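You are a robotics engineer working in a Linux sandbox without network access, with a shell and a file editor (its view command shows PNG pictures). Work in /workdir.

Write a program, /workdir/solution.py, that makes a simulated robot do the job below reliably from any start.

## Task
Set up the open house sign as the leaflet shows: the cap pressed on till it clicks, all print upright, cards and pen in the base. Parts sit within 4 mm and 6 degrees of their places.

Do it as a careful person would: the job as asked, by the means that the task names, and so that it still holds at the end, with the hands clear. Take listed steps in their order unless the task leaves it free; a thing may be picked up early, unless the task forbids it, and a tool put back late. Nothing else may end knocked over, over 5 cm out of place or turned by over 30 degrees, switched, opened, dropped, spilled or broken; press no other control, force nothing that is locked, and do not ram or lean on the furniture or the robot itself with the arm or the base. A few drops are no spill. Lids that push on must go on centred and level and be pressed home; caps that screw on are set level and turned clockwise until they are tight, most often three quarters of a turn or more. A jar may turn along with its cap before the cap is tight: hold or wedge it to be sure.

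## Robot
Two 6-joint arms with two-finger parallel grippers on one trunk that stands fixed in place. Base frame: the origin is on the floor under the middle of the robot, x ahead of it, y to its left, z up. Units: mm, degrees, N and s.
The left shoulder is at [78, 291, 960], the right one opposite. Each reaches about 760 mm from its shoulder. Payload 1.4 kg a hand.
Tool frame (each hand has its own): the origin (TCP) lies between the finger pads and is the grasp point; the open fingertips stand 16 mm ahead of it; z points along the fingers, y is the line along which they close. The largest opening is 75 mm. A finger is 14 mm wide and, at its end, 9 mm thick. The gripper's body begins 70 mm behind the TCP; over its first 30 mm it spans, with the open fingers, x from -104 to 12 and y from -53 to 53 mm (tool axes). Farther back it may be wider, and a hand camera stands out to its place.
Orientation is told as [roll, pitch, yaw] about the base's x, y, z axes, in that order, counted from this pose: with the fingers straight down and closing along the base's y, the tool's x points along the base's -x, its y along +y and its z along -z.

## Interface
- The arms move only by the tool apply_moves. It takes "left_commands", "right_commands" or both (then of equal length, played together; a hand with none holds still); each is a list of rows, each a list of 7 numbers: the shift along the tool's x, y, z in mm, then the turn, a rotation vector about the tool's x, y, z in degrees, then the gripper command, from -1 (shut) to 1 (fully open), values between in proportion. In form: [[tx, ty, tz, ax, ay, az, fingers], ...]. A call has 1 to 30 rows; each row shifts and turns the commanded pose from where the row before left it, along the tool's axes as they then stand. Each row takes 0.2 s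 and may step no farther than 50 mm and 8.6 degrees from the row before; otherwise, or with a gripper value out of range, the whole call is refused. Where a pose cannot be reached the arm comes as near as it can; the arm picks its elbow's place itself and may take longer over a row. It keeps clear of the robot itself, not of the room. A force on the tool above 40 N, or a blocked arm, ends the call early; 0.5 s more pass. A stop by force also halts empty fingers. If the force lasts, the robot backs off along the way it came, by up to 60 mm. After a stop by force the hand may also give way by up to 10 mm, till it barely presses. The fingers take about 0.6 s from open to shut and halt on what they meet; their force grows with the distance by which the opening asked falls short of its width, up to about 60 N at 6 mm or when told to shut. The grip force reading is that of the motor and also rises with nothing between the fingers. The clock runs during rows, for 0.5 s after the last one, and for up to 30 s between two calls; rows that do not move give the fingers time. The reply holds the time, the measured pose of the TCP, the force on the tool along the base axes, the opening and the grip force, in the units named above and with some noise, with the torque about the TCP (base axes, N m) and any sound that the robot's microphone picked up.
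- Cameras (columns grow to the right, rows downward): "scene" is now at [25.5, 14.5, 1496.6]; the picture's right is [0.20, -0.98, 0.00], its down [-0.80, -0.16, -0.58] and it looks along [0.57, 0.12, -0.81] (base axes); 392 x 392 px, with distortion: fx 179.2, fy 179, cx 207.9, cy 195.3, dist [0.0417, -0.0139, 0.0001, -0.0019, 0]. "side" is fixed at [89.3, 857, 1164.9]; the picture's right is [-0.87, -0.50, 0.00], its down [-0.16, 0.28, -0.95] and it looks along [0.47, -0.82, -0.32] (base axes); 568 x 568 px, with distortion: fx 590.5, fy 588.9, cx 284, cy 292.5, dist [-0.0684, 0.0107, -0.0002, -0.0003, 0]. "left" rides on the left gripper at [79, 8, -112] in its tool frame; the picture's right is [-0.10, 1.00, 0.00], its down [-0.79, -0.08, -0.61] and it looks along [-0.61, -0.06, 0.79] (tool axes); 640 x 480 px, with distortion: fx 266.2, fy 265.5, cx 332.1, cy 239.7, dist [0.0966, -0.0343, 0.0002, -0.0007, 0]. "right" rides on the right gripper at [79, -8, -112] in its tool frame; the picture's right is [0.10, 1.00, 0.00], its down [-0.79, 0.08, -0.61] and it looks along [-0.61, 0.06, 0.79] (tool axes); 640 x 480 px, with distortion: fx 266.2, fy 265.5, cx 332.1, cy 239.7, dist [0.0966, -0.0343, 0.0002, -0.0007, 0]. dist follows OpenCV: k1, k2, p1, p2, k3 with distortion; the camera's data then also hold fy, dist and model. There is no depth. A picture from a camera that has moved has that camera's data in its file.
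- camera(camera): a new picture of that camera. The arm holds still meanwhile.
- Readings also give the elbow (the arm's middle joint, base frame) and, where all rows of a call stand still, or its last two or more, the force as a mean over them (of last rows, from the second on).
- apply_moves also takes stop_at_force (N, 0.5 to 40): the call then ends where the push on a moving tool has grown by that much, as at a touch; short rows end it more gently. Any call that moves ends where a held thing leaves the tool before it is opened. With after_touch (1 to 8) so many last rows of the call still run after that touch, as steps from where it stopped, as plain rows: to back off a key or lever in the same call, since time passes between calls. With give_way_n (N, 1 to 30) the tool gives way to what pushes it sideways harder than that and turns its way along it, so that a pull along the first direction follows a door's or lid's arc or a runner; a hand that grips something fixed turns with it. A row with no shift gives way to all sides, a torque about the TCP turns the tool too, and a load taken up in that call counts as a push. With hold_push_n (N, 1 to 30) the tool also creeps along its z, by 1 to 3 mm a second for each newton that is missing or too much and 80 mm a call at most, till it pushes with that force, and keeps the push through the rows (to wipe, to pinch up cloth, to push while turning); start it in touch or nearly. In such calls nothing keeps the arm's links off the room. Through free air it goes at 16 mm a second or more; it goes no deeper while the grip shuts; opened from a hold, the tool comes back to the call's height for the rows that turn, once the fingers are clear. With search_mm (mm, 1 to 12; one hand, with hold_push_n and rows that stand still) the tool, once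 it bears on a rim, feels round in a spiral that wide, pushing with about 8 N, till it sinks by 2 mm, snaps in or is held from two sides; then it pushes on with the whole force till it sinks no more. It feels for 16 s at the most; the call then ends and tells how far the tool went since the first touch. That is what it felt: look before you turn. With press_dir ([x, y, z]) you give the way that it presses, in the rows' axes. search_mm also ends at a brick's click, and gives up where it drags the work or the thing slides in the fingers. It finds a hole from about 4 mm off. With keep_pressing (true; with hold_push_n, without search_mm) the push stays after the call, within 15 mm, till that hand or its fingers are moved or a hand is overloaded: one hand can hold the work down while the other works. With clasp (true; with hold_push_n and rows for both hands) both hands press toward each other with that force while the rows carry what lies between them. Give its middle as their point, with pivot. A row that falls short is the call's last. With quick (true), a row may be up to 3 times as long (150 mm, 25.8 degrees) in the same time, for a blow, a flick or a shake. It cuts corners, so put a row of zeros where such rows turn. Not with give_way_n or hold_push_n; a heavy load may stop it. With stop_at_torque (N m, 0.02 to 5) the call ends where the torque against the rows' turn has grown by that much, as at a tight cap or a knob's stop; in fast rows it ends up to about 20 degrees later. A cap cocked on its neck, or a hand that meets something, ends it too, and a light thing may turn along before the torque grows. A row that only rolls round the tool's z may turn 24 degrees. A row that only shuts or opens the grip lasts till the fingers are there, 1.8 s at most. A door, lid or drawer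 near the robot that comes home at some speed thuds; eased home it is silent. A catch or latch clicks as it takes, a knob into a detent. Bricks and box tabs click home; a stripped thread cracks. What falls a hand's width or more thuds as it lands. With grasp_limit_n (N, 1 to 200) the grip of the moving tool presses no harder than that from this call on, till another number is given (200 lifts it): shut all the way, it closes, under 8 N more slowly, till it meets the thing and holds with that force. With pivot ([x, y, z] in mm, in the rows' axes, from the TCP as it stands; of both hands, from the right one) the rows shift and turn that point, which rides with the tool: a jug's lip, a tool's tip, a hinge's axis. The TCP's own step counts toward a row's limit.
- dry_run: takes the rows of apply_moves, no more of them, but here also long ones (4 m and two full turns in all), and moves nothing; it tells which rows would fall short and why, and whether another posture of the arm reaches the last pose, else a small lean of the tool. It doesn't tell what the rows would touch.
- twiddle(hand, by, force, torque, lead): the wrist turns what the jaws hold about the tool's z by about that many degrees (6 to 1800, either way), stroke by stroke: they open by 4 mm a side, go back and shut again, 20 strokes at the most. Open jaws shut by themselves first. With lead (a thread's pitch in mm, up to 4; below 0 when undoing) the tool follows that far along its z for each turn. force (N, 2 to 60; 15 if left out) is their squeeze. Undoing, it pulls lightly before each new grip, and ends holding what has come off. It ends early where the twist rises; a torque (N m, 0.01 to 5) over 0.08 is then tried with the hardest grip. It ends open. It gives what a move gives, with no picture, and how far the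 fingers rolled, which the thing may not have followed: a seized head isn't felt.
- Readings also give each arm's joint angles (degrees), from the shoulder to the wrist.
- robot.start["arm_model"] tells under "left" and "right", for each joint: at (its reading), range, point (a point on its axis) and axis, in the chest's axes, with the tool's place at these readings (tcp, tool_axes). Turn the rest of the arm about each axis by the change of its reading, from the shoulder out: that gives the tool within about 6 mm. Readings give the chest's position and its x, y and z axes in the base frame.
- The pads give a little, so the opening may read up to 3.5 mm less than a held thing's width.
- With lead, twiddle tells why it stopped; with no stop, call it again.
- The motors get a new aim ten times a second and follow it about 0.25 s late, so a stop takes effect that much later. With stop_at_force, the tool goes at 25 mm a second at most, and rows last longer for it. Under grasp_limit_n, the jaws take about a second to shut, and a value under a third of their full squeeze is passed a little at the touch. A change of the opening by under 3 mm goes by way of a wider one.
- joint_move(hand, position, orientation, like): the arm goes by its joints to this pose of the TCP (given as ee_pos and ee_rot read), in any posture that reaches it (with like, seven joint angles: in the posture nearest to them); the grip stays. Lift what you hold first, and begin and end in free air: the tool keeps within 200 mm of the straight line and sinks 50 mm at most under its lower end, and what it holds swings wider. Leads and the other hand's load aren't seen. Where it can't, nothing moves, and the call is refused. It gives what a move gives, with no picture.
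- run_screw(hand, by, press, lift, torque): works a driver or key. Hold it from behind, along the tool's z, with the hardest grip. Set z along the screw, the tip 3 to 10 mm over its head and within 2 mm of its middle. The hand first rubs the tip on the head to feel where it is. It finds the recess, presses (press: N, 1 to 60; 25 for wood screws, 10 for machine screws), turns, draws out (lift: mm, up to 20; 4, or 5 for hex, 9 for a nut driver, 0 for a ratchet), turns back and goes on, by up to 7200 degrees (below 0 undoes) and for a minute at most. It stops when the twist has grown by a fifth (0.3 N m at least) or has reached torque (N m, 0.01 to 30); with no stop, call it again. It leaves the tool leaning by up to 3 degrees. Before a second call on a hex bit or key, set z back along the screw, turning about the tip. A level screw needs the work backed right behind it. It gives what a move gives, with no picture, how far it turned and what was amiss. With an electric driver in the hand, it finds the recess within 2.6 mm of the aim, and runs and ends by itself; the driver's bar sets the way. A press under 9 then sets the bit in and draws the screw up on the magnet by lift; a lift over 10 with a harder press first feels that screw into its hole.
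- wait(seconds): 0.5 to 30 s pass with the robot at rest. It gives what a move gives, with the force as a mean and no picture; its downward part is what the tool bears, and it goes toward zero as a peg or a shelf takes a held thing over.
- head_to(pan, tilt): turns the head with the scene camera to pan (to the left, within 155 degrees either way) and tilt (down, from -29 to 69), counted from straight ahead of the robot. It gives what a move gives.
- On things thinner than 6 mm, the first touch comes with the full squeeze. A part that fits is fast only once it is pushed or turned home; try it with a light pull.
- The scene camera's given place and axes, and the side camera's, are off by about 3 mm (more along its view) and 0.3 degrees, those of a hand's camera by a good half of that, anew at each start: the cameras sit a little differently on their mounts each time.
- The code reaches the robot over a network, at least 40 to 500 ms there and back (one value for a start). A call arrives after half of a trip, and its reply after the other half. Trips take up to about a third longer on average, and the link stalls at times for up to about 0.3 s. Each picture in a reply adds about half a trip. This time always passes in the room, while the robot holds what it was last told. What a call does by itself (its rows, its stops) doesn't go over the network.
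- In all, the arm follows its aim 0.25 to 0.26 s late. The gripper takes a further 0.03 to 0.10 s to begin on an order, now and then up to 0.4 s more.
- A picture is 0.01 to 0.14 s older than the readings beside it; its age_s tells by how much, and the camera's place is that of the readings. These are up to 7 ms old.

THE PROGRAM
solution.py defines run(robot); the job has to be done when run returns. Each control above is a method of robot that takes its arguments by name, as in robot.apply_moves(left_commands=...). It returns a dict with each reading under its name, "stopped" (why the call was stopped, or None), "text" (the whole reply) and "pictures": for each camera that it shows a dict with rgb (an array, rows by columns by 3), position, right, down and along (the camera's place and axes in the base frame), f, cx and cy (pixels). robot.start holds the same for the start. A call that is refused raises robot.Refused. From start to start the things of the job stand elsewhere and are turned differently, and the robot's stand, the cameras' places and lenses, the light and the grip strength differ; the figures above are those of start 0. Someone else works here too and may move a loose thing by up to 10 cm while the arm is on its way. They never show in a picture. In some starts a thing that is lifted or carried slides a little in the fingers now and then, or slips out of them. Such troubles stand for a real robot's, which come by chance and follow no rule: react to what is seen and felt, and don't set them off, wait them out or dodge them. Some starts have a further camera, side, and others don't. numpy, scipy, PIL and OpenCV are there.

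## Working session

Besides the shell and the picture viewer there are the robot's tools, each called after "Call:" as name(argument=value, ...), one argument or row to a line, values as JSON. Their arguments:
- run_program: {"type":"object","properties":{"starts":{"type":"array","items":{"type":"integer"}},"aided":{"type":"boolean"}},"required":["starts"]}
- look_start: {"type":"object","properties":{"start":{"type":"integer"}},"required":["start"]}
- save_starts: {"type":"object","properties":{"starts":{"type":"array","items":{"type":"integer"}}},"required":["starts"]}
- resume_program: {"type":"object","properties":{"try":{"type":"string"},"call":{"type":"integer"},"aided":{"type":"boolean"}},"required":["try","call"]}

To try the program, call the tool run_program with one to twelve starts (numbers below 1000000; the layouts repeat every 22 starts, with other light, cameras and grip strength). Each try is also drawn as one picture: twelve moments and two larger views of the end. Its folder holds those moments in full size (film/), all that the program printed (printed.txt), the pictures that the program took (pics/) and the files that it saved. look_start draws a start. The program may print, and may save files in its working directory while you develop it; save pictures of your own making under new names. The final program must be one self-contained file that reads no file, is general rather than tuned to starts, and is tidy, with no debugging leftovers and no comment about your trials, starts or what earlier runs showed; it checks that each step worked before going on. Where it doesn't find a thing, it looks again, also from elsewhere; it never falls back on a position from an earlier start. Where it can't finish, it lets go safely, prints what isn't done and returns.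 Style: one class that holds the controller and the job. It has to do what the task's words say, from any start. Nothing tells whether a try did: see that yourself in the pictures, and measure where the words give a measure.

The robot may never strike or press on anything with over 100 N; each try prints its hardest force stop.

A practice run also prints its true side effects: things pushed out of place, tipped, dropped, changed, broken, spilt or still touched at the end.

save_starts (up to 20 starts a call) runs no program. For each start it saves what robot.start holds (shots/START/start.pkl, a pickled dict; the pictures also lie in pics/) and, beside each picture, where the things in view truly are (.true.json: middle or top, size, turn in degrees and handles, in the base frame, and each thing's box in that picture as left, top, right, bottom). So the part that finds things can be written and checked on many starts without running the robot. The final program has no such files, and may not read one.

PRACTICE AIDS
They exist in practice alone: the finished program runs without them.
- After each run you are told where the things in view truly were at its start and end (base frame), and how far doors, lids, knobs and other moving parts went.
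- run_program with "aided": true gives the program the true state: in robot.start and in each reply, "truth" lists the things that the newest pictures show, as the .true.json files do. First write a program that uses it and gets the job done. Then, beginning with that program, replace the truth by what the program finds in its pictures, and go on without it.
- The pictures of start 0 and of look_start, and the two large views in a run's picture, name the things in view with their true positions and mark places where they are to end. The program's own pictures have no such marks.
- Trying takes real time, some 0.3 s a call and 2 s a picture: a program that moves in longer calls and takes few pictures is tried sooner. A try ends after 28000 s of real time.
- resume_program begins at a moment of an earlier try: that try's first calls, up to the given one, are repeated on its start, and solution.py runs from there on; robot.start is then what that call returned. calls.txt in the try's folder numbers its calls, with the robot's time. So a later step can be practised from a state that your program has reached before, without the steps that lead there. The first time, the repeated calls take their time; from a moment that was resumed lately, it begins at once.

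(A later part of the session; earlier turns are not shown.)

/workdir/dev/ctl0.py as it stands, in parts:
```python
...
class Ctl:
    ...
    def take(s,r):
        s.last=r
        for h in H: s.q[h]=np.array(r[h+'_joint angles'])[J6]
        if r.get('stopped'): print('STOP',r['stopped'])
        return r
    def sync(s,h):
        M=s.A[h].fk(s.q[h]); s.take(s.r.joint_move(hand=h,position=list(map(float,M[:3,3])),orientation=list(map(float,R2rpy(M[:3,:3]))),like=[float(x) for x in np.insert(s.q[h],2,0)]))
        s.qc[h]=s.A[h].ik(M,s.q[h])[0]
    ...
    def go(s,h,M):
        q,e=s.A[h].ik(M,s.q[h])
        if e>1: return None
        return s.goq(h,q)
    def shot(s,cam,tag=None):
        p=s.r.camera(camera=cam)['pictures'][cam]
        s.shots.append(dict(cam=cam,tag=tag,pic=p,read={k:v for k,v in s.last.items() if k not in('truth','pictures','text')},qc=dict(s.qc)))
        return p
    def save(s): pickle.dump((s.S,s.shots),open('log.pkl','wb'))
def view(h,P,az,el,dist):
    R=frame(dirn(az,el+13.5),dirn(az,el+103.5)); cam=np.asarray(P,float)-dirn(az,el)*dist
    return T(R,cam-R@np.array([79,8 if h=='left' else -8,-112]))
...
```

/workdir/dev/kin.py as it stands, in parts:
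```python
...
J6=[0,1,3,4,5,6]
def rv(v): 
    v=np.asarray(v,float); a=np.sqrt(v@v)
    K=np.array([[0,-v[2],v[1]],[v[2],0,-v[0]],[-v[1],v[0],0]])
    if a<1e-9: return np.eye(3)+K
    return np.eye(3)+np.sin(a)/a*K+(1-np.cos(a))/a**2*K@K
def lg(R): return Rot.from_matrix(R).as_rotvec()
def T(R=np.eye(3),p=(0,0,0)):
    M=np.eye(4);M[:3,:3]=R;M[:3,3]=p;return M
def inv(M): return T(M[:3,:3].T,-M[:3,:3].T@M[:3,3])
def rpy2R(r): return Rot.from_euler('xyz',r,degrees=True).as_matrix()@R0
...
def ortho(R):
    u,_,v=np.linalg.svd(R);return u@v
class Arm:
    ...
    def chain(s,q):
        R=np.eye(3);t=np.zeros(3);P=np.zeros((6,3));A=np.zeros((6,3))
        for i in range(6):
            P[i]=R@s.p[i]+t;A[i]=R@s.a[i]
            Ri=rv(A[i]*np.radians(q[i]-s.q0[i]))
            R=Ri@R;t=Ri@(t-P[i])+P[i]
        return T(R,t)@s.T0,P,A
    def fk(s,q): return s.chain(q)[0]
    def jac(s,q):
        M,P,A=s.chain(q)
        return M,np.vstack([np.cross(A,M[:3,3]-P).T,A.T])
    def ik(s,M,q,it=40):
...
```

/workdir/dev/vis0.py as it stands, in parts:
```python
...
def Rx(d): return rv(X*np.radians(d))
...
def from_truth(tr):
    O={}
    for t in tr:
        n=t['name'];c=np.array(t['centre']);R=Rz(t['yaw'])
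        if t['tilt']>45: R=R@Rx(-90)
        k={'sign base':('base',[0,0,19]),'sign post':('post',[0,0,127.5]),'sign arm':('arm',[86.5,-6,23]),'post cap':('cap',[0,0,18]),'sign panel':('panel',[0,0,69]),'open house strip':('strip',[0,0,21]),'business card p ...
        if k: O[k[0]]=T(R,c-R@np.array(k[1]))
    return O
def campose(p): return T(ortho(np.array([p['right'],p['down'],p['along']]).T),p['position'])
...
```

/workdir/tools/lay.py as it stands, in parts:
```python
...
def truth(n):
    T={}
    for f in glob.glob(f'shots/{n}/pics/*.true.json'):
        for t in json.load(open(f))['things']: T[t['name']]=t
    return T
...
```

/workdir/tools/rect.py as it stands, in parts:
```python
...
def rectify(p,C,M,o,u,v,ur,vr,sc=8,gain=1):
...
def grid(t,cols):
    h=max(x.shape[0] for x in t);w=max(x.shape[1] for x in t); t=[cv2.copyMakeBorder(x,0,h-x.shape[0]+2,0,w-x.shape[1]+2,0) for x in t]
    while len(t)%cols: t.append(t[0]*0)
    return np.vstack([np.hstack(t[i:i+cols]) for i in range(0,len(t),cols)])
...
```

View /workdir/view/a.png

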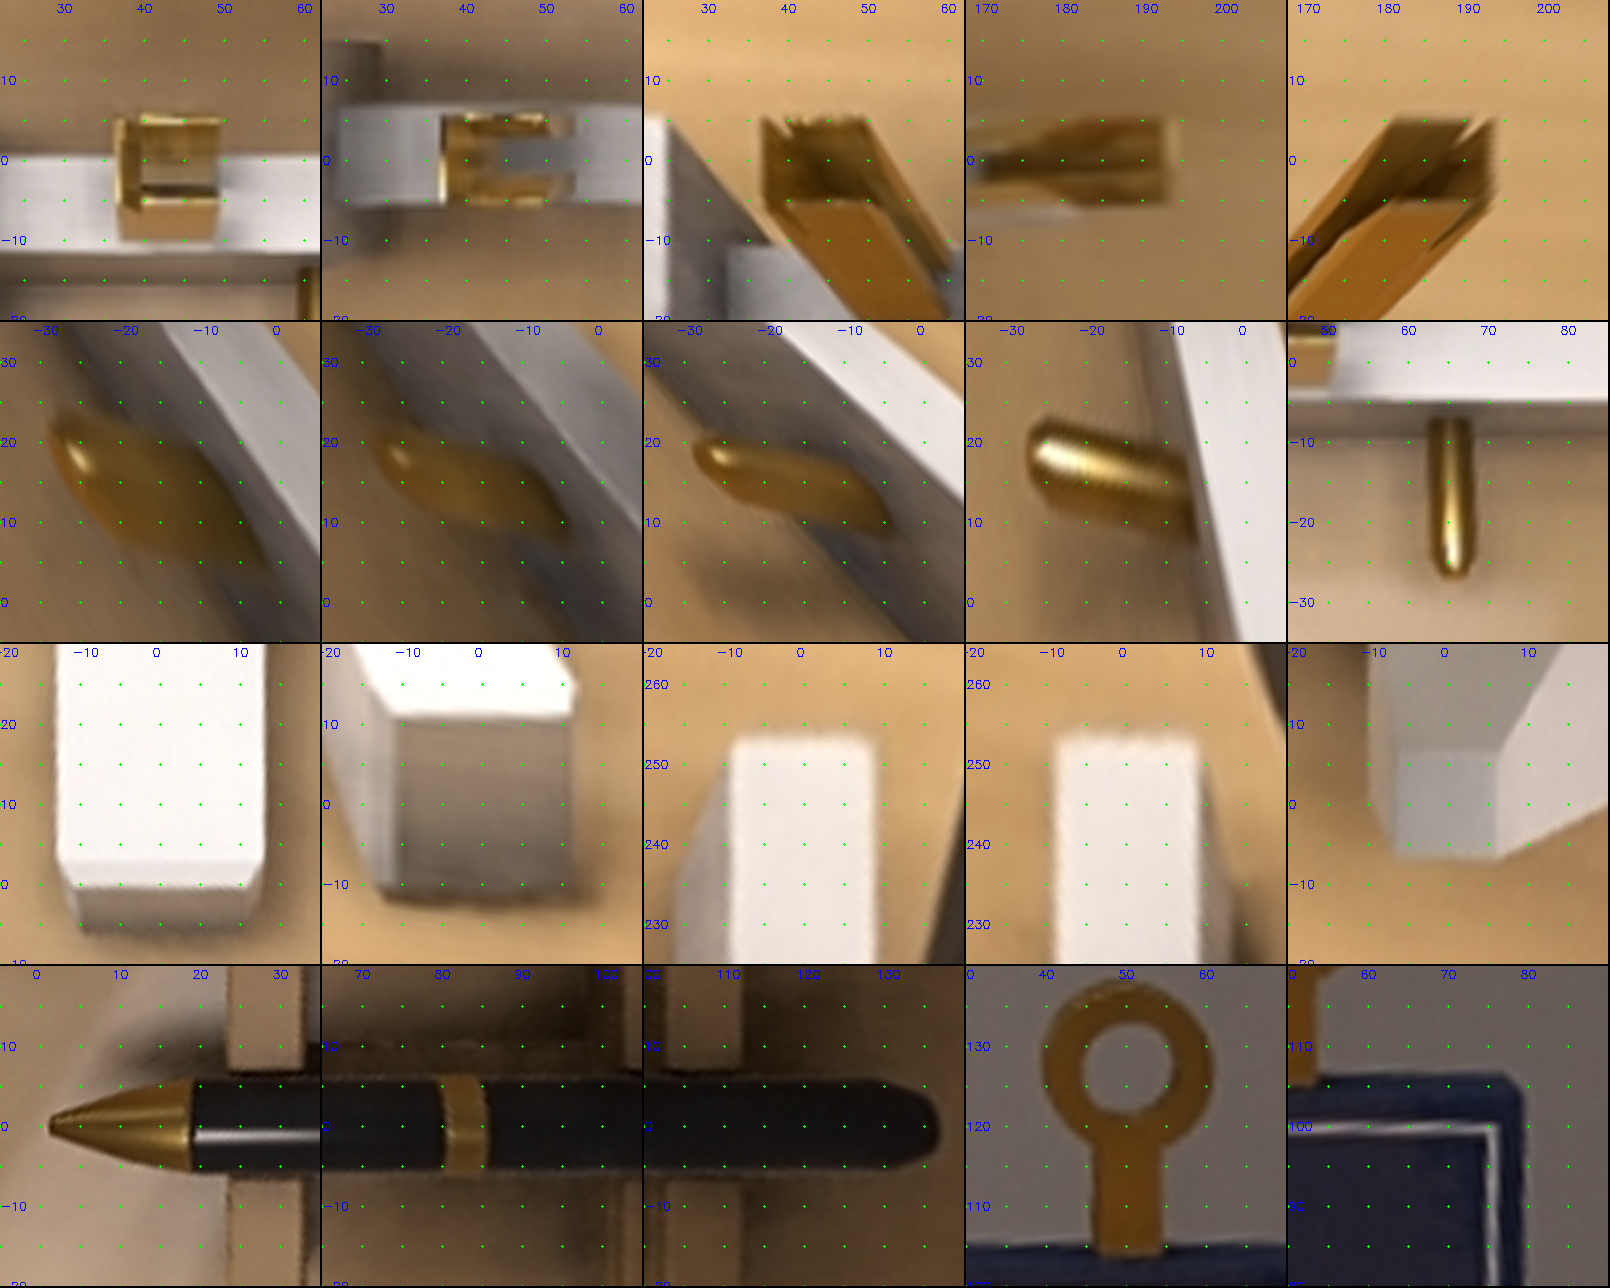

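```bash
cd /workdir; cat > tools/t4.py <<'E'
import sys;sys.path.insert(0,'dev')
from vis0 import *
import pickle
np.set_printoptions(precision=2,suppress=True,linewidth=200)
run='007_start10'
S,sh=pickle.load(open(f'runs/{run}/log.pkl','rb'));Cs,O=pickle.load(open(f'runs/{run}/ba.pkl','rb'))
for h in('left','right'):
    A=Arm(S,h); Xs=[]
    for s,C in zip(sh,Cs):
        if s['cam']==h: Xs.append(inv(T(rpy2R(s['read'][h+'_ee_rot']),s['read'][h+'_ee_pos']))@campose(s['pic']))
    Xm=np.median(Xs,0); Xm[:3,:3]=ortho(Xm[:3,:3]); print(Xm[:3,3],np.std([x[:3,3] for x in Xs],0))
    for i,(s,C) in enumerate(zip(sh,Cs)):
        if s['cam']!=h: continue
        q=np.array(s['read'][h+'_joint angles'])[J6]; q=A.ik(campose(s['pic'])@inv(Xm),q)[0]
        qt=A.ik(C@inv(Xm),q)[0]
        M,P,Ax=A.chain(q); com=[(P[1]+P[2])/2,(P[2]+P[3])/2,P[4],M[:3,3]+M[:3,:3]@[-44,0,-100]]; ms=[1.2,1.0,.5,.9]
        tau=[sum(m*Ax[j]@np.cross(c-P[j],[0,0,-9.81e-3]) for c,m,k in zip(com,ms,(1,2,4,5)) if k>=j) for j in range(6)]
        print(i,q.round(0),'dq',qt-q,'tau',np.array(tau)[1:5],'dir',np.sign(s['qc'][h]-q).astype(int))
E
python3 tools/t4.py
```

```text
[  78.47    8.07 -112.16] [0.4  0.68 0.41]
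0 [ 29.  38.  83.  33. 110.  36.] dq [-0.4   1.09 -1.34  2.25 -0.49  0.78] tau [10.14  5.3   0.83 -0.18] dir [-1  1 -1 -1  1  1]
1 [ 25.  30. 102.  13.  91.   1.] dq [-0.54  0.91 -0.72  2.02 -0.31  0.96] tau [ 9.13  5.24  1.09 -0.01] dir [-1 -1  1 -1 -1 -1]
2 [ 21.  36.  87.  31.  71. -34.] dq [-0.68  0.85 -1.08  2.2  -0.46  0.94] tau [9.82 5.29 0.85 0.17] dir [-1  1 -1  1 -1 -1]
3 [ 26.   7. 105.  36.  90.   1.] dq [-0.76  0.79 -0.35  1.45 -0.55  0.8 ] tau [ 6.59  5.66  1.   -0.  ] dir [ 1 -1  1  1  1  1]
4 [ -4.  37.  81.  50.  80. -39.] dq [-0.59  1.03 -1.9   2.57 -0.58  1.46] tau [9.72 5.09 0.53 0.1 ] dir [ 1  1 -1  1 -1 -1]
5 [ -1.  39.  76.  52. 101.  41.] dq [-0.26  1.18 -2.07  2.57 -0.6   1.54] tau [10.03  5.13  0.53 -0.11] dir [ 1  1 -1  1  1  1]
6 [-27.  52.  60.  67.  90.   1.] dq [-0.04  1.29 -2.74  2.77 -0.78  2.06] tau [10.99  4.85  0.2  -0.  ] dir [ 1  1 -1  1 -1 -1]
7 [-31.  42.  78.  56.  95.  46.] dq [ 0.16  1.25 -2.1   2.85 -1.73  1.88] tau [10.02  4.79  0.3  -0.05] dir [-1 -1  1 -1  1  1]
8 [-21.  23. 114.  20. 110.  37.] dq [-0.33  1.54 -2.35  3.56 -1.57  2.27] tau [ 7.77  4.77  0.81 -0.18] dir [ 1 -1  1 -1  1 -1]
9 [-26.  15. 128.   1.  91.   1.] dq [ 0.56  0.53 -0.4   1.64 -0.18  2.37] tau [ 6.76  4.73  1.09 -0.  ] dir [-1 -1  1 -1 -1 -1]
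10 [-31.  20. 117.  17.  71. -35.] dq [ 0.24  0.34 -0.44  1.41 -0.8   2.31] tau [7.44 4.78 0.85 0.18] dir [-1  1 -1  1 -1 -1]
11 [-6.  5. 98. 76. 90.  1.] dq [-0.28  0.81 -0.93  1.27 -0.89  1.52] tau [5.62 4.9  0.2  0.  ] dir [ 1 -1 -1  1  1  1]
12 [  1.   8. 125.  43.  86. -42.] dq [-0.3  -0.23  0.03  1.04  0.09  1.96] tau [5.49 4.45 0.32 0.04] dir [ 1  1  1 -1 -1 -1]
13 [ -6.  19. 112.  49.  90.   1.] dq [-0.01  0.64 -1.19  1.68 -0.87  1.51] tau [ 6.85  4.39  0.19 -0.  ] dir [-1  1 -1  1  1  1]
14 [-13.  10. 122.  44.  95.  43.] dq [ 0.46  0.92 -1.16  1.99 -0.89  2.01] tau [ 5.8   4.47  0.32 -0.05] dir [-1 -1  1 -1  1  1]
15 [  4. -10. 146.  21. 112.  41.] dq [-0.23  1.27 -0.58  1.13 -0.67  1.66] tau [ 3.4   4.79  0.79 -0.2 ] dir [ 1 -1  1 -1  1 -1]
16 [ -4. -23. 158.   9.  92.   2.] dq [ 0.09  1.41 -0.08  0.29 -0.38  1.74] tau [ 2.07  5.14  1.11 -0.01] dir [-1 -1  1 -1 -1 -1]
17 [-15. -13. 149.  21.  69. -38.] dq [-0.13  0.78 -0.26  0.75 -0.77  1.83] tau [3.07 4.79 0.8  0.19] dir [-1  1 -1  1 -1 -1]
18 [-22.   5. 124.  51.  91.  75.] dq [ 0.92  1.   -1.48  1.84 -0.78  2.45] tau [ 5.16  4.44  0.18 -0.01] dir [-1  1 -1  1  1  1]
19 [  9.   2. 127.  51.  90. -74.] dq [-1.07  0.76 -0.79  1.58 -0.5   1.01] tau [4.71 4.44 0.19 0.  ] dir [ 1 -1  1 -1 -1 -1]
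[  78.87   -8.65 -111.42] [0.87 0.75 0.55]
20 [47. 39. 58. 84. 90.  1.] dq [ 2.22 -1.89  3.34 -4.26  1.8   0.08] tau [9.74 4.85 0.19 0.  ] dir [-1  1 -1  1  1  1]
21 [42. 40. 84. 52. 94. 45.] dq [ 1.94 -1.43  2.48 -3.69  1.99 -0.32] tau [ 9.73  4.76  0.33 -0.04] dir [-1  1  1 -1  1  1]
22 [46. 50. 67. 63. 90.  1.] dq [ 1.56 -1.68  3.35 -4.52  2.18  0.01] tau [10.72  4.78  0.2  -0.  ] dir [ 1  1 -1  1 -1 -1]
23 [ 51.  38.  88.  50.  86. -44.] dq [ 1.69 -1.07  2.3  -3.6   2.29 -0.08] tau [9.47 4.66 0.3  0.04] dir [ 1 -1  1 -1 -1 -1]
24 [ 41.  20. 120.  15.  71. -35.] dq [ 2.44 -1.43  2.17 -3.55  3.   -0.16] tau [7.26 4.61 0.84 0.17] dir [-1 -1  1 -1 -1  1]
25 [26. 21. 85. 76. 90.  1.] dq [ 2.13 -2.45  3.44 -4.06  1.57 -0.01] tau [7.63 4.86 0.16 0.  ] dir [-1 -1 -1  1  1  1]
26 [ 20.  24. 107.  44.  95.  45.] dq [ 1.72 -2.16  2.85 -3.59  1.6  -0.47] tau [ 7.71  4.5   0.32 -0.05] dir [-1  1  1 -1  1  1]
27 [26. 33. 95. 52. 90.  1.] dq [ 1.51 -2.17  3.43 -4.33  1.92 -0.03] tau [ 8.71  4.49  0.19 -0.  ] dir [ 1  1 -1  1 -1 -1]
28 [ 32.  22. 110.  43.  86. -43.] dq [ 1.89 -1.91  2.86 -3.73  2.24  0.22] tau [7.4  4.45 0.32 0.04] dir [ 1 -1  1 -1 -1 -1]
29 [ 19.   4. 138.  13.  70. -37.] dq [ 2.39 -2.58  2.68 -3.25  2.72  0.  ] tau [5.11 4.54 0.83 0.18] dir [-1 -1  1 -1 -1  1]
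30 [ 26.  -2. 148.  -3.  90.   1.] dq [ 2.45 -2.2   2.03 -2.49  2.89 -0.14] tau [ 4.32  4.6   1.12 -0.  ] dir [ 1 -1  1 -1  1  1]
31 [ 33.   7. 135.  14. 111.  39.] dq [ 2.   -1.72  1.88 -2.61  2.34 -0.21] tau [ 5.41  4.5   0.8  -0.19] dir [ 1  1 -1  1  1  1]
32 [ 37.  16. 115.  49.  90. -77.] dq [ 2.01 -1.97  2.65 -3.5   2.15  0.49] tau [6.52 4.35 0.19 0.  ] dir [ 1  1 -1  1 -1 -1]
33 [ 13.  20. 110.  51.  90.  78.] dq [ 1.09 -1.18  0.09 -0.56  0.69 -0.9 ] tau [ 7.03  4.4   0.18 -0.  ] dir [-1  1 -1  1  1  1]
34 [10. 26. 85. 38. 90.  1.] dq [ 1.5  -2.89  4.04 -3.86  1.93 -0.47] tau [ 9.11  5.66  1.   -0.  ] dir [-1  1 -1 -1  1 -1]
35 [ 20.  24.  94.  29. 116.  33.] dq [ 1.12 -1.82  2.34 -2.65  1.72 -1.05] tau [ 8.71  5.56  1.01 -0.21] dir [ 1 -1  1 -1  1  1]
36 [ 10.   8. 126.  -5.  91.   1.] dq [ 1.77 -2.49  2.78 -2.93  2.77 -0.64] tau [ 6.56  5.44  1.37 -0.01] dir [-1 -1  1 -1 -1 -1]
37 [42. 40. 67. 42. 90.  1.] dq [ 1.9  -1.71  3.09 -3.88  2.82 -0.5 ] tau [10.64  5.69  0.99 -0.  ] dir [ 1  1 -1  1 -1 -1]
38 [ 34.  30.  90.  22.  73. -20.] dq [ 1.96 -1.6   2.56 -3.49  2.88 -0.61] tau [9.53 5.61 1.11 0.14] dir [-1 -1  1 -1 -1 -1]
```

```bash
cd /workdir; cat > tools/t5.py <<'E'
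import sys;sys.path.insert(0,'dev')
from vis0 import *
import pickle
np.set_printoptions(precision=2,suppress=True,linewidth=200)
run='007_start10'
S,sh=pickle.load(open(f'runs/{run}/log.pkl','rb'));Cs,O=pickle.load(open(f'runs/{run}/ba.pkl','rb'))
for h in('left','right'):
    A=Arm(S,h); Xs=[]
    for s,C in zip(sh,Cs):
        if s['cam']==h: Xs.append(inv(T(rpy2R(s['read'][h+'_ee_rot']),s['read'][h+'_ee_pos']))@campose(s['pic']))
    Xm=np.median(Xs,0); Xm[:3,:3]=ortho(Xm[:3,:3])
    D=[]
    for i,(s,C) in enumerate(zip(sh,Cs)):
        if s['cam']!=h or i in(8,33): continue
        q=np.array(s['read'][h+'_joint angles'])[J6]; Mr=campose(s['pic'])@inv(Xm); q=A.ik(Mr,q)[0]; Mt=C@inv(Xm)
        M,P,Ax=A.chain(q); com=[(P[1]+P[2])/2,(P[2]+P[3])/2,P[4],M[:3,3]+M[:3,:3]@[-44,0,-100]]; ms=[1.2,1.0,.5,.9]
        tau=np.array([sum(m*Ax[j]@np.cross(c-P[j],[0,0,-9.81e-3]) for c,m,k in zip(com,ms,(1,2,4,5)) if k>=j) for j in range(6)])
        e=np.r_[Mt[:3,3]-Mr[:3,3],lg(Mt[:3,:3]@Mr[:3,:3].T)]
        R=Mr[:3,:3]
        if h=='left' and i%2: print(i,'world',e[:3],np.degrees(e[3:]),'tool',R.T@e[:3],np.degrees(R.T@e[3:]))
        J=A.jac(q)[1]; Jt=np.kron(np.eye(2),R); r=M[:3,3]-A.p[0]; Jb=np.eye(6); Jb[:3,3:]=np.cross(np.eye(3),r).T
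        R1=rv(A.a[0]*np.radians(q[0])); 
        # link errors: full 6dof after each joint
        Jl=[]
        for j in range(6):
            Rj=np.eye(3)
            for k in range(j+1): Rj=Rj@rv(A.a[k]*np.radians(q[k]-A.q0[k]))
            B=np.kron(np.eye(2),Rj); B[:3,3:]=np.cross(Rj.T,M[:3,3]-P[j]).T; Jl.append(B)
        D.append(dict(e=e,off=J*.03,tool=Jt*([3]*3+[.03]*3),base=Jb*([3]*3+[.02]*3),sag=J*tau*.005,dir=J*np.sign(s['qc'][h]-q)*.005,gain=J*np.radians(q-q.mean())*.02,
            sin=np.c_[J*np.sin(np.radians(q)),J*np.cos(np.radians(q))]*.02,link=np.hstack([b*([1.5]*3+[.01]*3) for b in Jl])))
    W=np.array([1/.7]*3+[1/.003]*3)
    for keys in (['off'],['tool'],['base'],['tool','base'],['off','tool'],['off','base'],['off','tool','base'],['off','tool','sag'],['off','tool','dir'],['off','tool','sin'],['off','tool','link'],['off','tool','base','sag'],['off','tool','base','sag','dir'],['off','tool','base','sag','dir','sin','link']):
        Xa=np.array([np.hstack([d[k] for k in keys])*W[:,None] for d in D]); y=np.array([d['e']*W for d in D]); R=[]
        def fit(m):
            Xf=Xa[m].reshape(-1,Xa.shape[2]); return np.linalg.solve(Xf.T@Xf+np.eye(Xf.shape[1]),Xf.T@y[m].ravel())
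        for i in range(len(D)): R.append((y[i]-Xa[i]@fit(np.arange(len(D))!=i))/W)
        R=np.array(R); print(h,keys,'loo',R[:,:3].std(0),np.degrees(R[:,3:].std(0)))
        if keys==['off','tool','base','sag','dir']: print(fit(np.ones(len(D),bool)).reshape(-1,6))
E
python3 tools/t5.py
```

```text
1 world [-3.64  4.9  -6.74] [0.21 2.34 1.16] tool [8.26 2.98 2.38] [-0.06  2.22 -1.39]
3 world [-2.57  4.44 -5.15] [0.01 2.09 1.17] tool [6.25 3.   2.19] [ 0.11  1.9  -1.45]
5 world [-1.41 -0.59 -0.14] [-0.92  1.38  1.63] tool [ 1.42  0.53 -0.27] [-0.72  1.64 -1.49]
7 world [ 1.79 -7.31  0.95] [-2.51  0.67  1.63] tool [ 6.59 -3.36 -1.69] [-0.26  2.62 -1.58]
9 world [-1.73 -7.6  -4.21] [-2.11  0.94  1.28] tool [ 6.5  -6.    0.51] [ 0.44  1.79 -1.89]
11 world [-0.76 -2.61  1.16] [-0.99  1.06  1.8 ] tool [ 1.05 -2.5  -1.16] [ 0.85  1.16 -1.81]
13 world [-0.46 -3.66  2.17] [-0.96  1.05  1.53] tool [ 0.9  -3.57 -2.18] [ 0.83  1.16 -1.53]
15 world [-2.45 -1.66 -3.85] [-1.13  1.28  1.42] tool [4.51 0.39 1.76] [-0.74  1.71 -1.2 ]
17 world [-3.12 -3.63 -2.03] [-1.81  1.52  1.41] tool [ 1.96 -4.65  1.24] [ 1.27  0.48 -2.39]
19 world [-4.02  3.47  0.08] [-0.26  1.62  2.08] tool [ 3.94 -3.56 -0.1 ] [ 1.62 -0.06 -2.1 ]
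left ['off'] loo [1.71 3.4  2.11] [0.47 0.28 0.24]
left ['tool'] loo [1.47 3.36 2.16] [0.89 0.62 0.25]
left ['base'] loo [4.34 3.99 4.2 ] [0.88 0.53 0.37]
left ['tool', 'base'] loo [2.1  3.25 2.44] [0.84 0.5  0.26]
left ['off', 'tool'] loo [1.7  3.13 1.98] [0.48 0.29 0.24]
left ['off', 'base'] loo [1.38 1.72 1.06] [0.3  0.3  0.25]
left ['off', 'tool', 'base'] loo [0.96 1.18 0.71] [0.3  0.28 0.24]
left ['off', 'tool', 'sag'] loo [1.78 3.02 1.36] [0.45 0.36 0.25]
left ['off', 'tool', 'dir'] loo [1.41 3.21 1.83] [0.47 0.36 0.12]
left ['off', 'tool', 'sin'] loo [1.24 1.4  1.71] [0.44 0.38 0.44]
left ['off', 'tool', 'link'] loo [1.44 2.73 1.07] [0.47 0.29 0.31]
left ['off', 'tool', 'base', 'sag'] loo [1.04 1.14 0.66] [0.31 0.22 0.24]
left ['off', 'tool', 'base', 'sag', 'dir'] loo [0.56 0.36 0.3 ] [0.23 0.19 0.08]
[[-0.15  0.07  0.32  0.74 -0.55  0.52]
 [ 0.29 -0.37 -0.46 -0.08 -0.1  -0.35]
 [ 2.89  0.28 -0.34  0.23 -0.84  0.1 ]
 [ 0.    0.15  0.15  1.3   0.36 -0.  ]
 [-0.55 -0.25  0.04 -0.31 -0.81 -0.49]]
left ['off', 'tool', 'base', 'sag', 'dir', 'sin', 'link'] loo [0.66 0.41 0.32] [0.25 0.18 0.12]
right ['off'] loo [1.53 2.3  2.24] [0.41 0.31 0.27]
right ['tool'] loo [3.53 2.31 2.77] [1.53 0.66 0.31]
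right ['base'] loo [2.55 2.8  3.19] [0.71 0.4  0.6 ]
right ['tool', 'base'] loo [2.1  2.17 2.73] [0.56 0.35 0.37]
right ['off', 'tool'] loo [1.74 2.36 2.21] [0.41 0.25 0.28]
right ['off', 'base'] loo [1.11 1.35 0.62] [0.26 0.23 0.26]
right ['off', 'tool', 'base'] loo [1.16 1.2  0.62] [0.2  0.25 0.26]
right ['off', 'tool', 'sag'] loo [1.63 2.18 1.12] [0.38 0.38 0.28]
right ['off', 'tool', 'dir'] loo [1.54 2.41 2.33] [0.39 0.24 0.18]
right ['off', 'tool', 'sin'] loo [2.08 1.95 0.81] [0.33 0.41 0.3 ]
right ['off', 'tool', 'link'] loo [1.45 1.79 1.02] [0.2  0.27 0.28]
right ['off', 'tool', 'base', 'sag'] loo [0.93 0.94 0.45] [0.16 0.19 0.26]
right ['off', 'tool', 'base', 'sag', 'dir'] loo [0.73 0.48 0.26] [0.07 0.12 0.12]
[[ 0.16 -0.09  0.28 -1.78  0.79 -0.35]
 [-0.05  0.28  0.62 -0.05 -0.03 -0.48]
 [-3.18  1.05  0.37 -0.04 -0.86  0.1 ]
 [ 0.    0.14  0.21  1.04  0.3   0.  ]
 [-0.45 -0.22 -0.22 -0.46 -0.66 -0.52]]
right ['off', 'tool', 'base', 'sag', 'dir', 'sin', 'link'] loo [0.88 0.46 0.31] [0.06 0.13 0.14]
```

```bash
cd /workdir; cat > solution.py <<'E'
import sys; sys.path.insert(0,'/workdir/dev')
from ctl0 import *
def run(robot):
    c=Ctl(robot)
    for h in H: c.sync(h)
    c.go('right',T(rpy2R([0,-10,0]),[300,-380,980]))
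    for yaw,g in ((0,1),(0,-1),(-90,1),(-90,-1),(90,1)):
        c.g['left']=g
        print(c.go('left',T(rpy2R([0,0,yaw]),[330,130,960])) is None)
        c.take(robot.wait(seconds=.6))
        M=view('right',[350,130,1010],75,0,300); print(c.A['right'].ik(M,c.q['right']))
        c.go('right',M); c.shot('right'); print(c.last['left_gripper_width'])
    c.save()
E
```

```text
(no output)
```

Call:
run_program(
  starts=[10],
  aided=true,
)

```text
start 10: the program ran to its end; ended at 30 s after 23 calls; force stops 0; side effects: none; picture: runs/008_start10/film.png
truly, at the start (base frame, mm): sign base middle [513.0, 95.0, 759.0], turned -93.0 degrees; sign post middle [514.0, 323.0, 753.0], turned -77.0 degrees; sign arm middle [313.0, 281.0, 763.0], turned -87.0 degrees; sign panel middle [581.0, -220.0, 815.0], turned -105.0 degrees; open house strip middle [526.0, -206.0, 767.0], turned -105.0 degrees; business card pack middle [337.0, -18.0, 748.0], turned -65.0 degrees; pen middle [351.0, -165.0, 756.0], turned -121.0 degrees; post cap middle [421.0, 484.0, 758.0], turned 105.0 degrees; pen rest middle [351.0, -165.0, 747.0], turned -121.0 degrees; slotted holder middle [553.0, -213.0, 749.0], turned -105.0 degrees
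truly, at the end (base frame, mm): sign base middle [513.0, 95.0, 759.0], turned -93.0 degrees; sign post middle [514.0, 323.0, 753.0], turned -77.0 degrees; sign arm middle [313.0, 281.0, 763.0], turned -87.0 degrees; sign panel middle [581.0, -220.0, 815.0], turned -105.0 degrees; open house strip middle [526.0, -206.0, 767.0], turned -105.0 degrees; business card pack middle [337.0, -18.0, 748.0], turned -65.0 degrees; pen middle [351.0, -165.0, 756.0], turned -121.0 degrees; post cap middle [421.0, 484.0, 758.0], turned 105.0 degrees; pen rest middle [351.0, -165.0, 747.0], turned -121.0 degrees; leaflet middle [758.0, 84.0, 873.0], turned -89.0 degrees; slotted holder middle [553.0, -213.0, 749.0], turned -105.0 degrees
False
(array([ 30.96, -24.31, 136.03,  -3.26,  47.47, -12.72]), np.float64(0.002354289525544498))
75.0
False
(array([ 30.96, -24.31, 136.03,  -3.26,  47.47, -12.72]), np.float64(3.603351122684421e-06))
0.2
False
(array([ 30.96, -24.31, 136.03,  -3.26,  47.47, -12.72]), np.float64(0.004389965125359484))
74.6
False
(array([ 30.96, -24.31, 136.03,  -3.26,  47.47, -12.72]), np.float64(0.003229116055946851))
0.1
False
(array([ 30.96, -24.31, 136.03,  -3.26,  47.47, -12.72]), np.float64(0.0018680824863309894))
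74.7
```

```bash
cd /workdir; cat > tools/t6.py <<'E'
import sys;sys.path.insert(0,'tools')
from rect import *
S,sh=pickle.load(open('runs/008_start10/log.pkl','rb'))
t=[]
for i,s in enumerate(sh):
    M=T(rpy2R(s['read']['left_ee_rot']),s['read']['left_ee_pos']); w=s['read']['left_gripper_width']
    if i<2: t.append(rectify(s['pic'],campose(s['pic']),M,[0,-w/2,0],X,-Z,(-130,110),(-40,170),3,2.2))
    elif i<4: t.append(rectify(s['pic'],campose(s['pic']),M,[0,0,0],Y,-Z,(-120,120),(-40,170),3,2.2))
cv2.imwrite('view/a.png',grid(t,2))
E
python3 tools/t6.py
```

```text
(no output)
```

View /workdir/view/a.png

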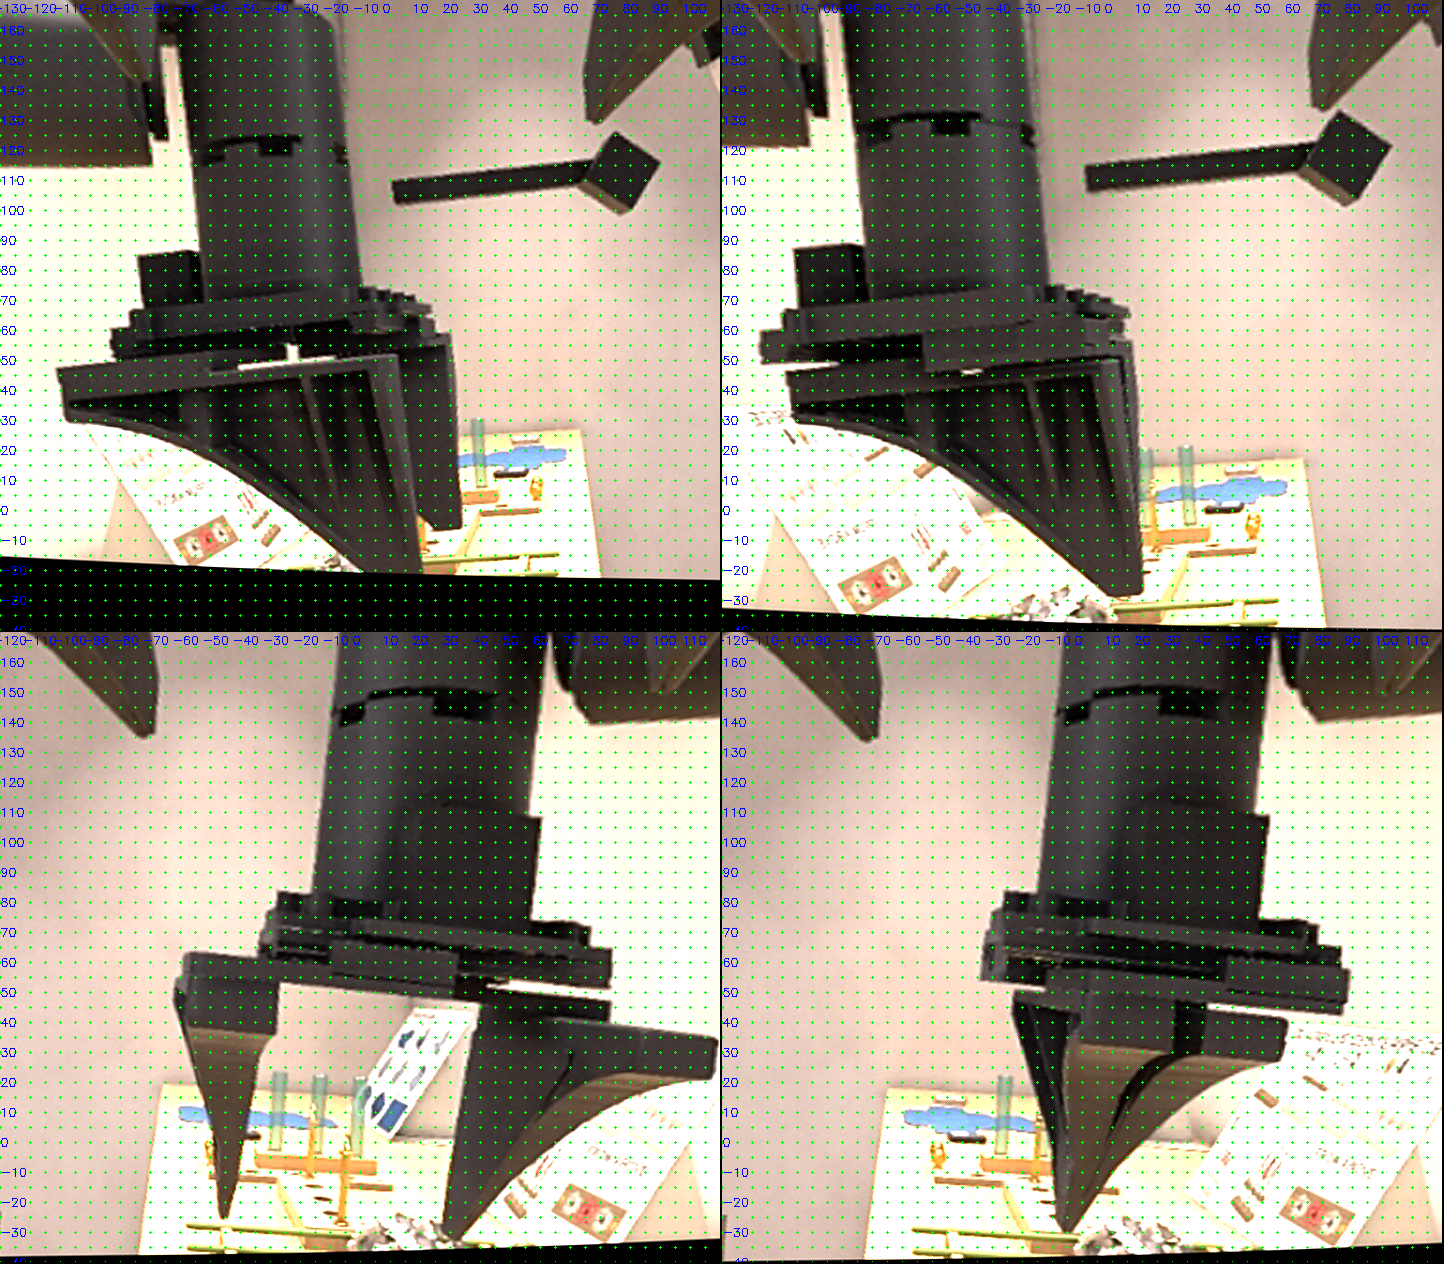

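```bash
cd /workdir; cat > dev/aik.py <<'E'
import numpy as np
LIM=np.array([[-148,173],[-88,118],[2,175],[-88,88],[2,178],[-118,118]],float)
def aik(h,M):
    """returns q (...,6) and slack in degrees"""
    s=1 if h=='right' else -1
    x,z=M[...,:3,0]*[1,s,1],M[...,:3,2]*[1,s,1]
    W=M[...,:3,3]*[1,s,1]-166.3*z-44*x-[60,-300,960]
    a=np.arctan2(W[...,1],W[...,0]); c,n=np.cos(a),np.sin(a)
    loc=lambda v:(v[...,0]*c+v[...,1]*n,-v[...,0]*n+v[...,1]*c,v[...,2])
    zr,zt,zz=loc(z); xr,xt,xz=loc(x)
    ps=np.arctan2(-zz,zr); q5=-np.arcsin(np.clip(zt,-1,1))
    dn=-xr*np.sin(ps)-xz*np.cos(ps); fw=xr*np.cos(ps)-xz*np.sin(ps)
    q6=np.arctan2(fw*np.sin(q5)+xt*np.cos(q5),dn)
    r=np.hypot(W[...,0],W[...,1])-20-74*np.cos(ps); u=W[...,2]+74*np.sin(ps)
    L1,L2,off=264,np.hypot(245,60),np.arctan2(60,245); d2=r*r+u*u
    ce=(d2-L1*L1-L2*L2)/(2*L1*L2); e=np.arccos(np.clip(ce,-1,1))
    q2=np.arctan2(r,u)-np.arctan2(L2*np.sin(e),L1+L2*np.cos(e)); q3=e+off
    q4=ps-(q2+q3-np.pi/2)
    q=np.degrees(np.stack([a,q2,q3,q4,q5+np.pi/2,q6],-1))
    slack=np.minimum(np.minimum(q-LIM[:,0],LIM[:,1]-q).min(-1),(L1+L2-np.sqrt(d2)))
    return q,slack
E
cat > tools/t7.py <<'E'
import sys;sys.path.insert(0,'dev');sys.path.insert(0,'tools')
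from vis0 import *; from aik import *; from lay import truth
import pickle
np.set_printoptions(precision=2,suppress=True,linewidth=200)
S=pickle.load(open('shots/0/start.pkl','rb'))
for h in('left','right'):
    q=np.array([20,30,80,40,60,35.]); print(aik(h,Arm(S,h).fk(q)))
def G(p,al,flip,lean=0):
    a=np.radians(al); z=np.array([-np.sin(a),0,-np.cos(a)]); x=np.array([np.cos(a),0,-np.sin(a)])*flip
    return T(Rx(lean)@np.array([x,np.cross(z,x),z]).T,p)
for n in range(22):
    O=from_truth(list(truth(n).values()) or []); O.update({k:v for k,v in from_truth(list(truth(n+22).values())).items() if k not in O})
    out=f'{n:2d} '
    for k,top,w in(('panel',98,72),('strip',36,66)):
        out+=f'| {k} {O[k][:2,3].round(0)} '
        for h in('right','left'):
            for lean in(0,5,10,15,20,25,30,40):
                ok=[]
                for al in range(-75,76,15):
                    for flip in(1,-1):
                        Ms=np.array([O[k]@G([x,0,top],al,flip,lean) for x in(-w,-25,0,25,w)])
                        cam=Ms@np.array([79,0,-112,1]); wed=Ms@np.array([-104,0,-50,1])
                        Mu=Ms.copy();Mu[:,2,3]+=25
                        if ((aik(h,Ms)[1]>2)&(aik(h,Mu)[1]>2)&(cam[:,2]>760)&(wed[:,2]>765)).any(): ok.append(al*1+ (0 if flip==1 else .1*np.sign(al+.5)))
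                if ok: break
            out+=f'{h[0]} lean{lean if ok else "X"} '+(' '.join(f'{a:g}' for a in ok) if lean==0 else '')+'; '
    print(out)
E
python3 tools/t7.py
```

```text
(array([20.  , 30.02, 79.98, 40.  , 60.01, 35.  ]), np.float64(47.9973034194563))
(array([20.  , 29.98, 80.02, 39.99, 60.  , 35.  ]), np.float64(48.00572268285637))
 0 | panel [ 583. -196.] r lean0 -75.1 -60 -60.1 -45; l lean0 -75.1 -60.1; | strip [ 531. -216.] r lean0 -60.1 -45.1 -30 -30.1 -15 -15.1 0 0.1 15 15.1 30 30.1 45; l lean0 -60.1 -45.1; 
 1 | panel [571. -38.] r lean0 30.1 45 45.1 60 60.1 75; l lean0 -75.1 -60 -60.1 -45 -30; | strip [515. -39.] r lean0 -15.1 0 0.1 15 15.1 30 30.1 45 60; l lean0 -60.1 -45.1 -30 -30.1 -15 -15.1; 
 2 | panel [547.  -5.] r lean0 15.1 30 30.1 45 45.1 60 60.1 75; l lean0 -75.1 -60 -60.1 -45 -45.1 -30 -30.1 -15; | strip [491.  -3.] r lean0 0 0.1 15 15.1 30 30.1 45 60; l lean0 -60.1 -45.1 -30 -30.1 -15 -15.1 0 0.1; 
 3 | panel [ 569. -186.] r lean5 ; l lean0 -75.1 -60.1; | strip [ 514. -197.] r lean0 -60.1 -45.1 -30 -30.1 -15 -15.1 0 0.1 15 15.1 30 30.1 45 60; l lean0 -60.1 -45.1; 
 4 | panel [605.  49.] r lean0 75; l lean0 -75.1 -60 -60.1 -45; | strip [549.  46.] r lean0 15.1 30.1 45 60; l lean0 -60.1 -45.1 -30 -30.1 -15 -15.1 0; 
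 5 | panel [638. -96.] r lean25 ; l lean0 -75.1 -60.1; | strip [ 585. -113.] r lean10 ; l lean0 -60.1 -45.1; 
 6 | panel [ 624. -213.] r lean0 75; l lean40 ; | strip [ 569. -207.] r lean0 -30.1 -15.1 0 0.1 15 15.1 30 30.1 45 60; l lean20 ; 
 7 | panel [649.  13.] r lean30 ; l lean0 -75.1 -60; | strip [594.   5.] r lean10 ; l lean0 -60.1 -45.1 -30 -15; 
 8 | panel [576. -27.] r lean15 ; l lean0 -75.1 -60.1 -45.1 -30.1; | strip [524. -48.] r lean0 -15.1 0 0.1 15 15.1 30 30.1 45 60; l lean0 -60.1 -45.1 -30.1 -15.1; 
 9 | panel [ 662. -213.] r lean25 ; l leanX ; | strip [ 606. -212.] r lean5 ; l lean25 ; 
10 | panel [ 581. -220.] r lean0 0.1 15 15.1 30 30.1 45 45.1 60 60.1 75; l lean40 ; | strip [ 526. -206.] r lean0 -30 -15 -15.1 0 0.1 15 15.1 30 30.1 45 60; l lean15 ; 
11 | panel [607. -23.] r lean0 75; l lean0 -75.1 -60 -60.1; | strip [551. -26.] r lean0 0.1 15.1 30 30.1 45 60; l lean0 -60.1 -45.1 -30 -30.1 -15; 
12 | panel [ 648. -232.] r lean0 45.1 60 60.1 75; l leanX ; | strip [ 596. -212.] r lean0 -15.1 0.1 15 15.1 30 30.1 45 60; l leanX ; 
13 | panel [652. -18.] r lean40 ; l lean0 -75.1 -60.1; | strip [598. -33.] r lean15 ; l lean0 -60.1 -45.1; 
14 | panel [580. -55.] r lean0 15 30 45 60 75; l lean30 ; | strip [530. -30.] r lean0 0 15 30 45 60; l lean10 ; 
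15 | panel [550. -61.] r lean0 0.1 15.1 30 30.1 45 45.1 60 60.1 75; l lean0 -75.1 -60.1 -45 -45.1 -30; | strip [494. -62.] r lean0 -15 -15.1 0 0.1 15 15.1 30 30.1 45 60; l lean0 -60.1 -45.1 -30.1 -15.1; 
16 | panel [ 548. -128.] r lean0 15.1 30 30.1 45 45.1 60 60.1 75; l lean0 -75.1 -60.1 -45.1; | strip [ 493. -137.] r lean0 -45.1 -30 -30.1 -15 -15.1 0 0.1 15 15.1 30 30.1 45 60; l lean0 -60.1 -45.1 -30.1; 
17 | panel [ 606. -204.] r lean5 ; l lean10 ; | strip [ 550. -205.] r lean0 -45.1 -30 -30.1 -15 -15.1 0 0.1 15 15.1 30 30.1 45 60; l lean0 -60.1; 
18 | panel [ 696. -213.] r lean10 ; l leanX ; | strip [ 643. -196.] r lean0 30.1 45 60; l leanX ; 
19 | panel [621. -65.] r lean20 ; l lean0 -75.1 -60.1; | strip [566. -77.] r lean5 ; l lean0 -60.1 -45.1 -30.1; 
20 | panel [ 570. -121.] r lean0 15.1 30 30.1 45 45.1 60 60.1 75; l lean0 -75.1 -60.1; | strip [ 514. -122.] r lean0 -30 -30.1 -15 -15.1 0 0.1 15 15.1 30 30.1 45 60; l lean0 -60.1 -45.1 -30.1; 
21 | panel [590. -35.] r lean0 30 45 60 75; l lean25 ; | strip [538. -15.] r lean0 15 30 45 60; l lean5 ; 
```

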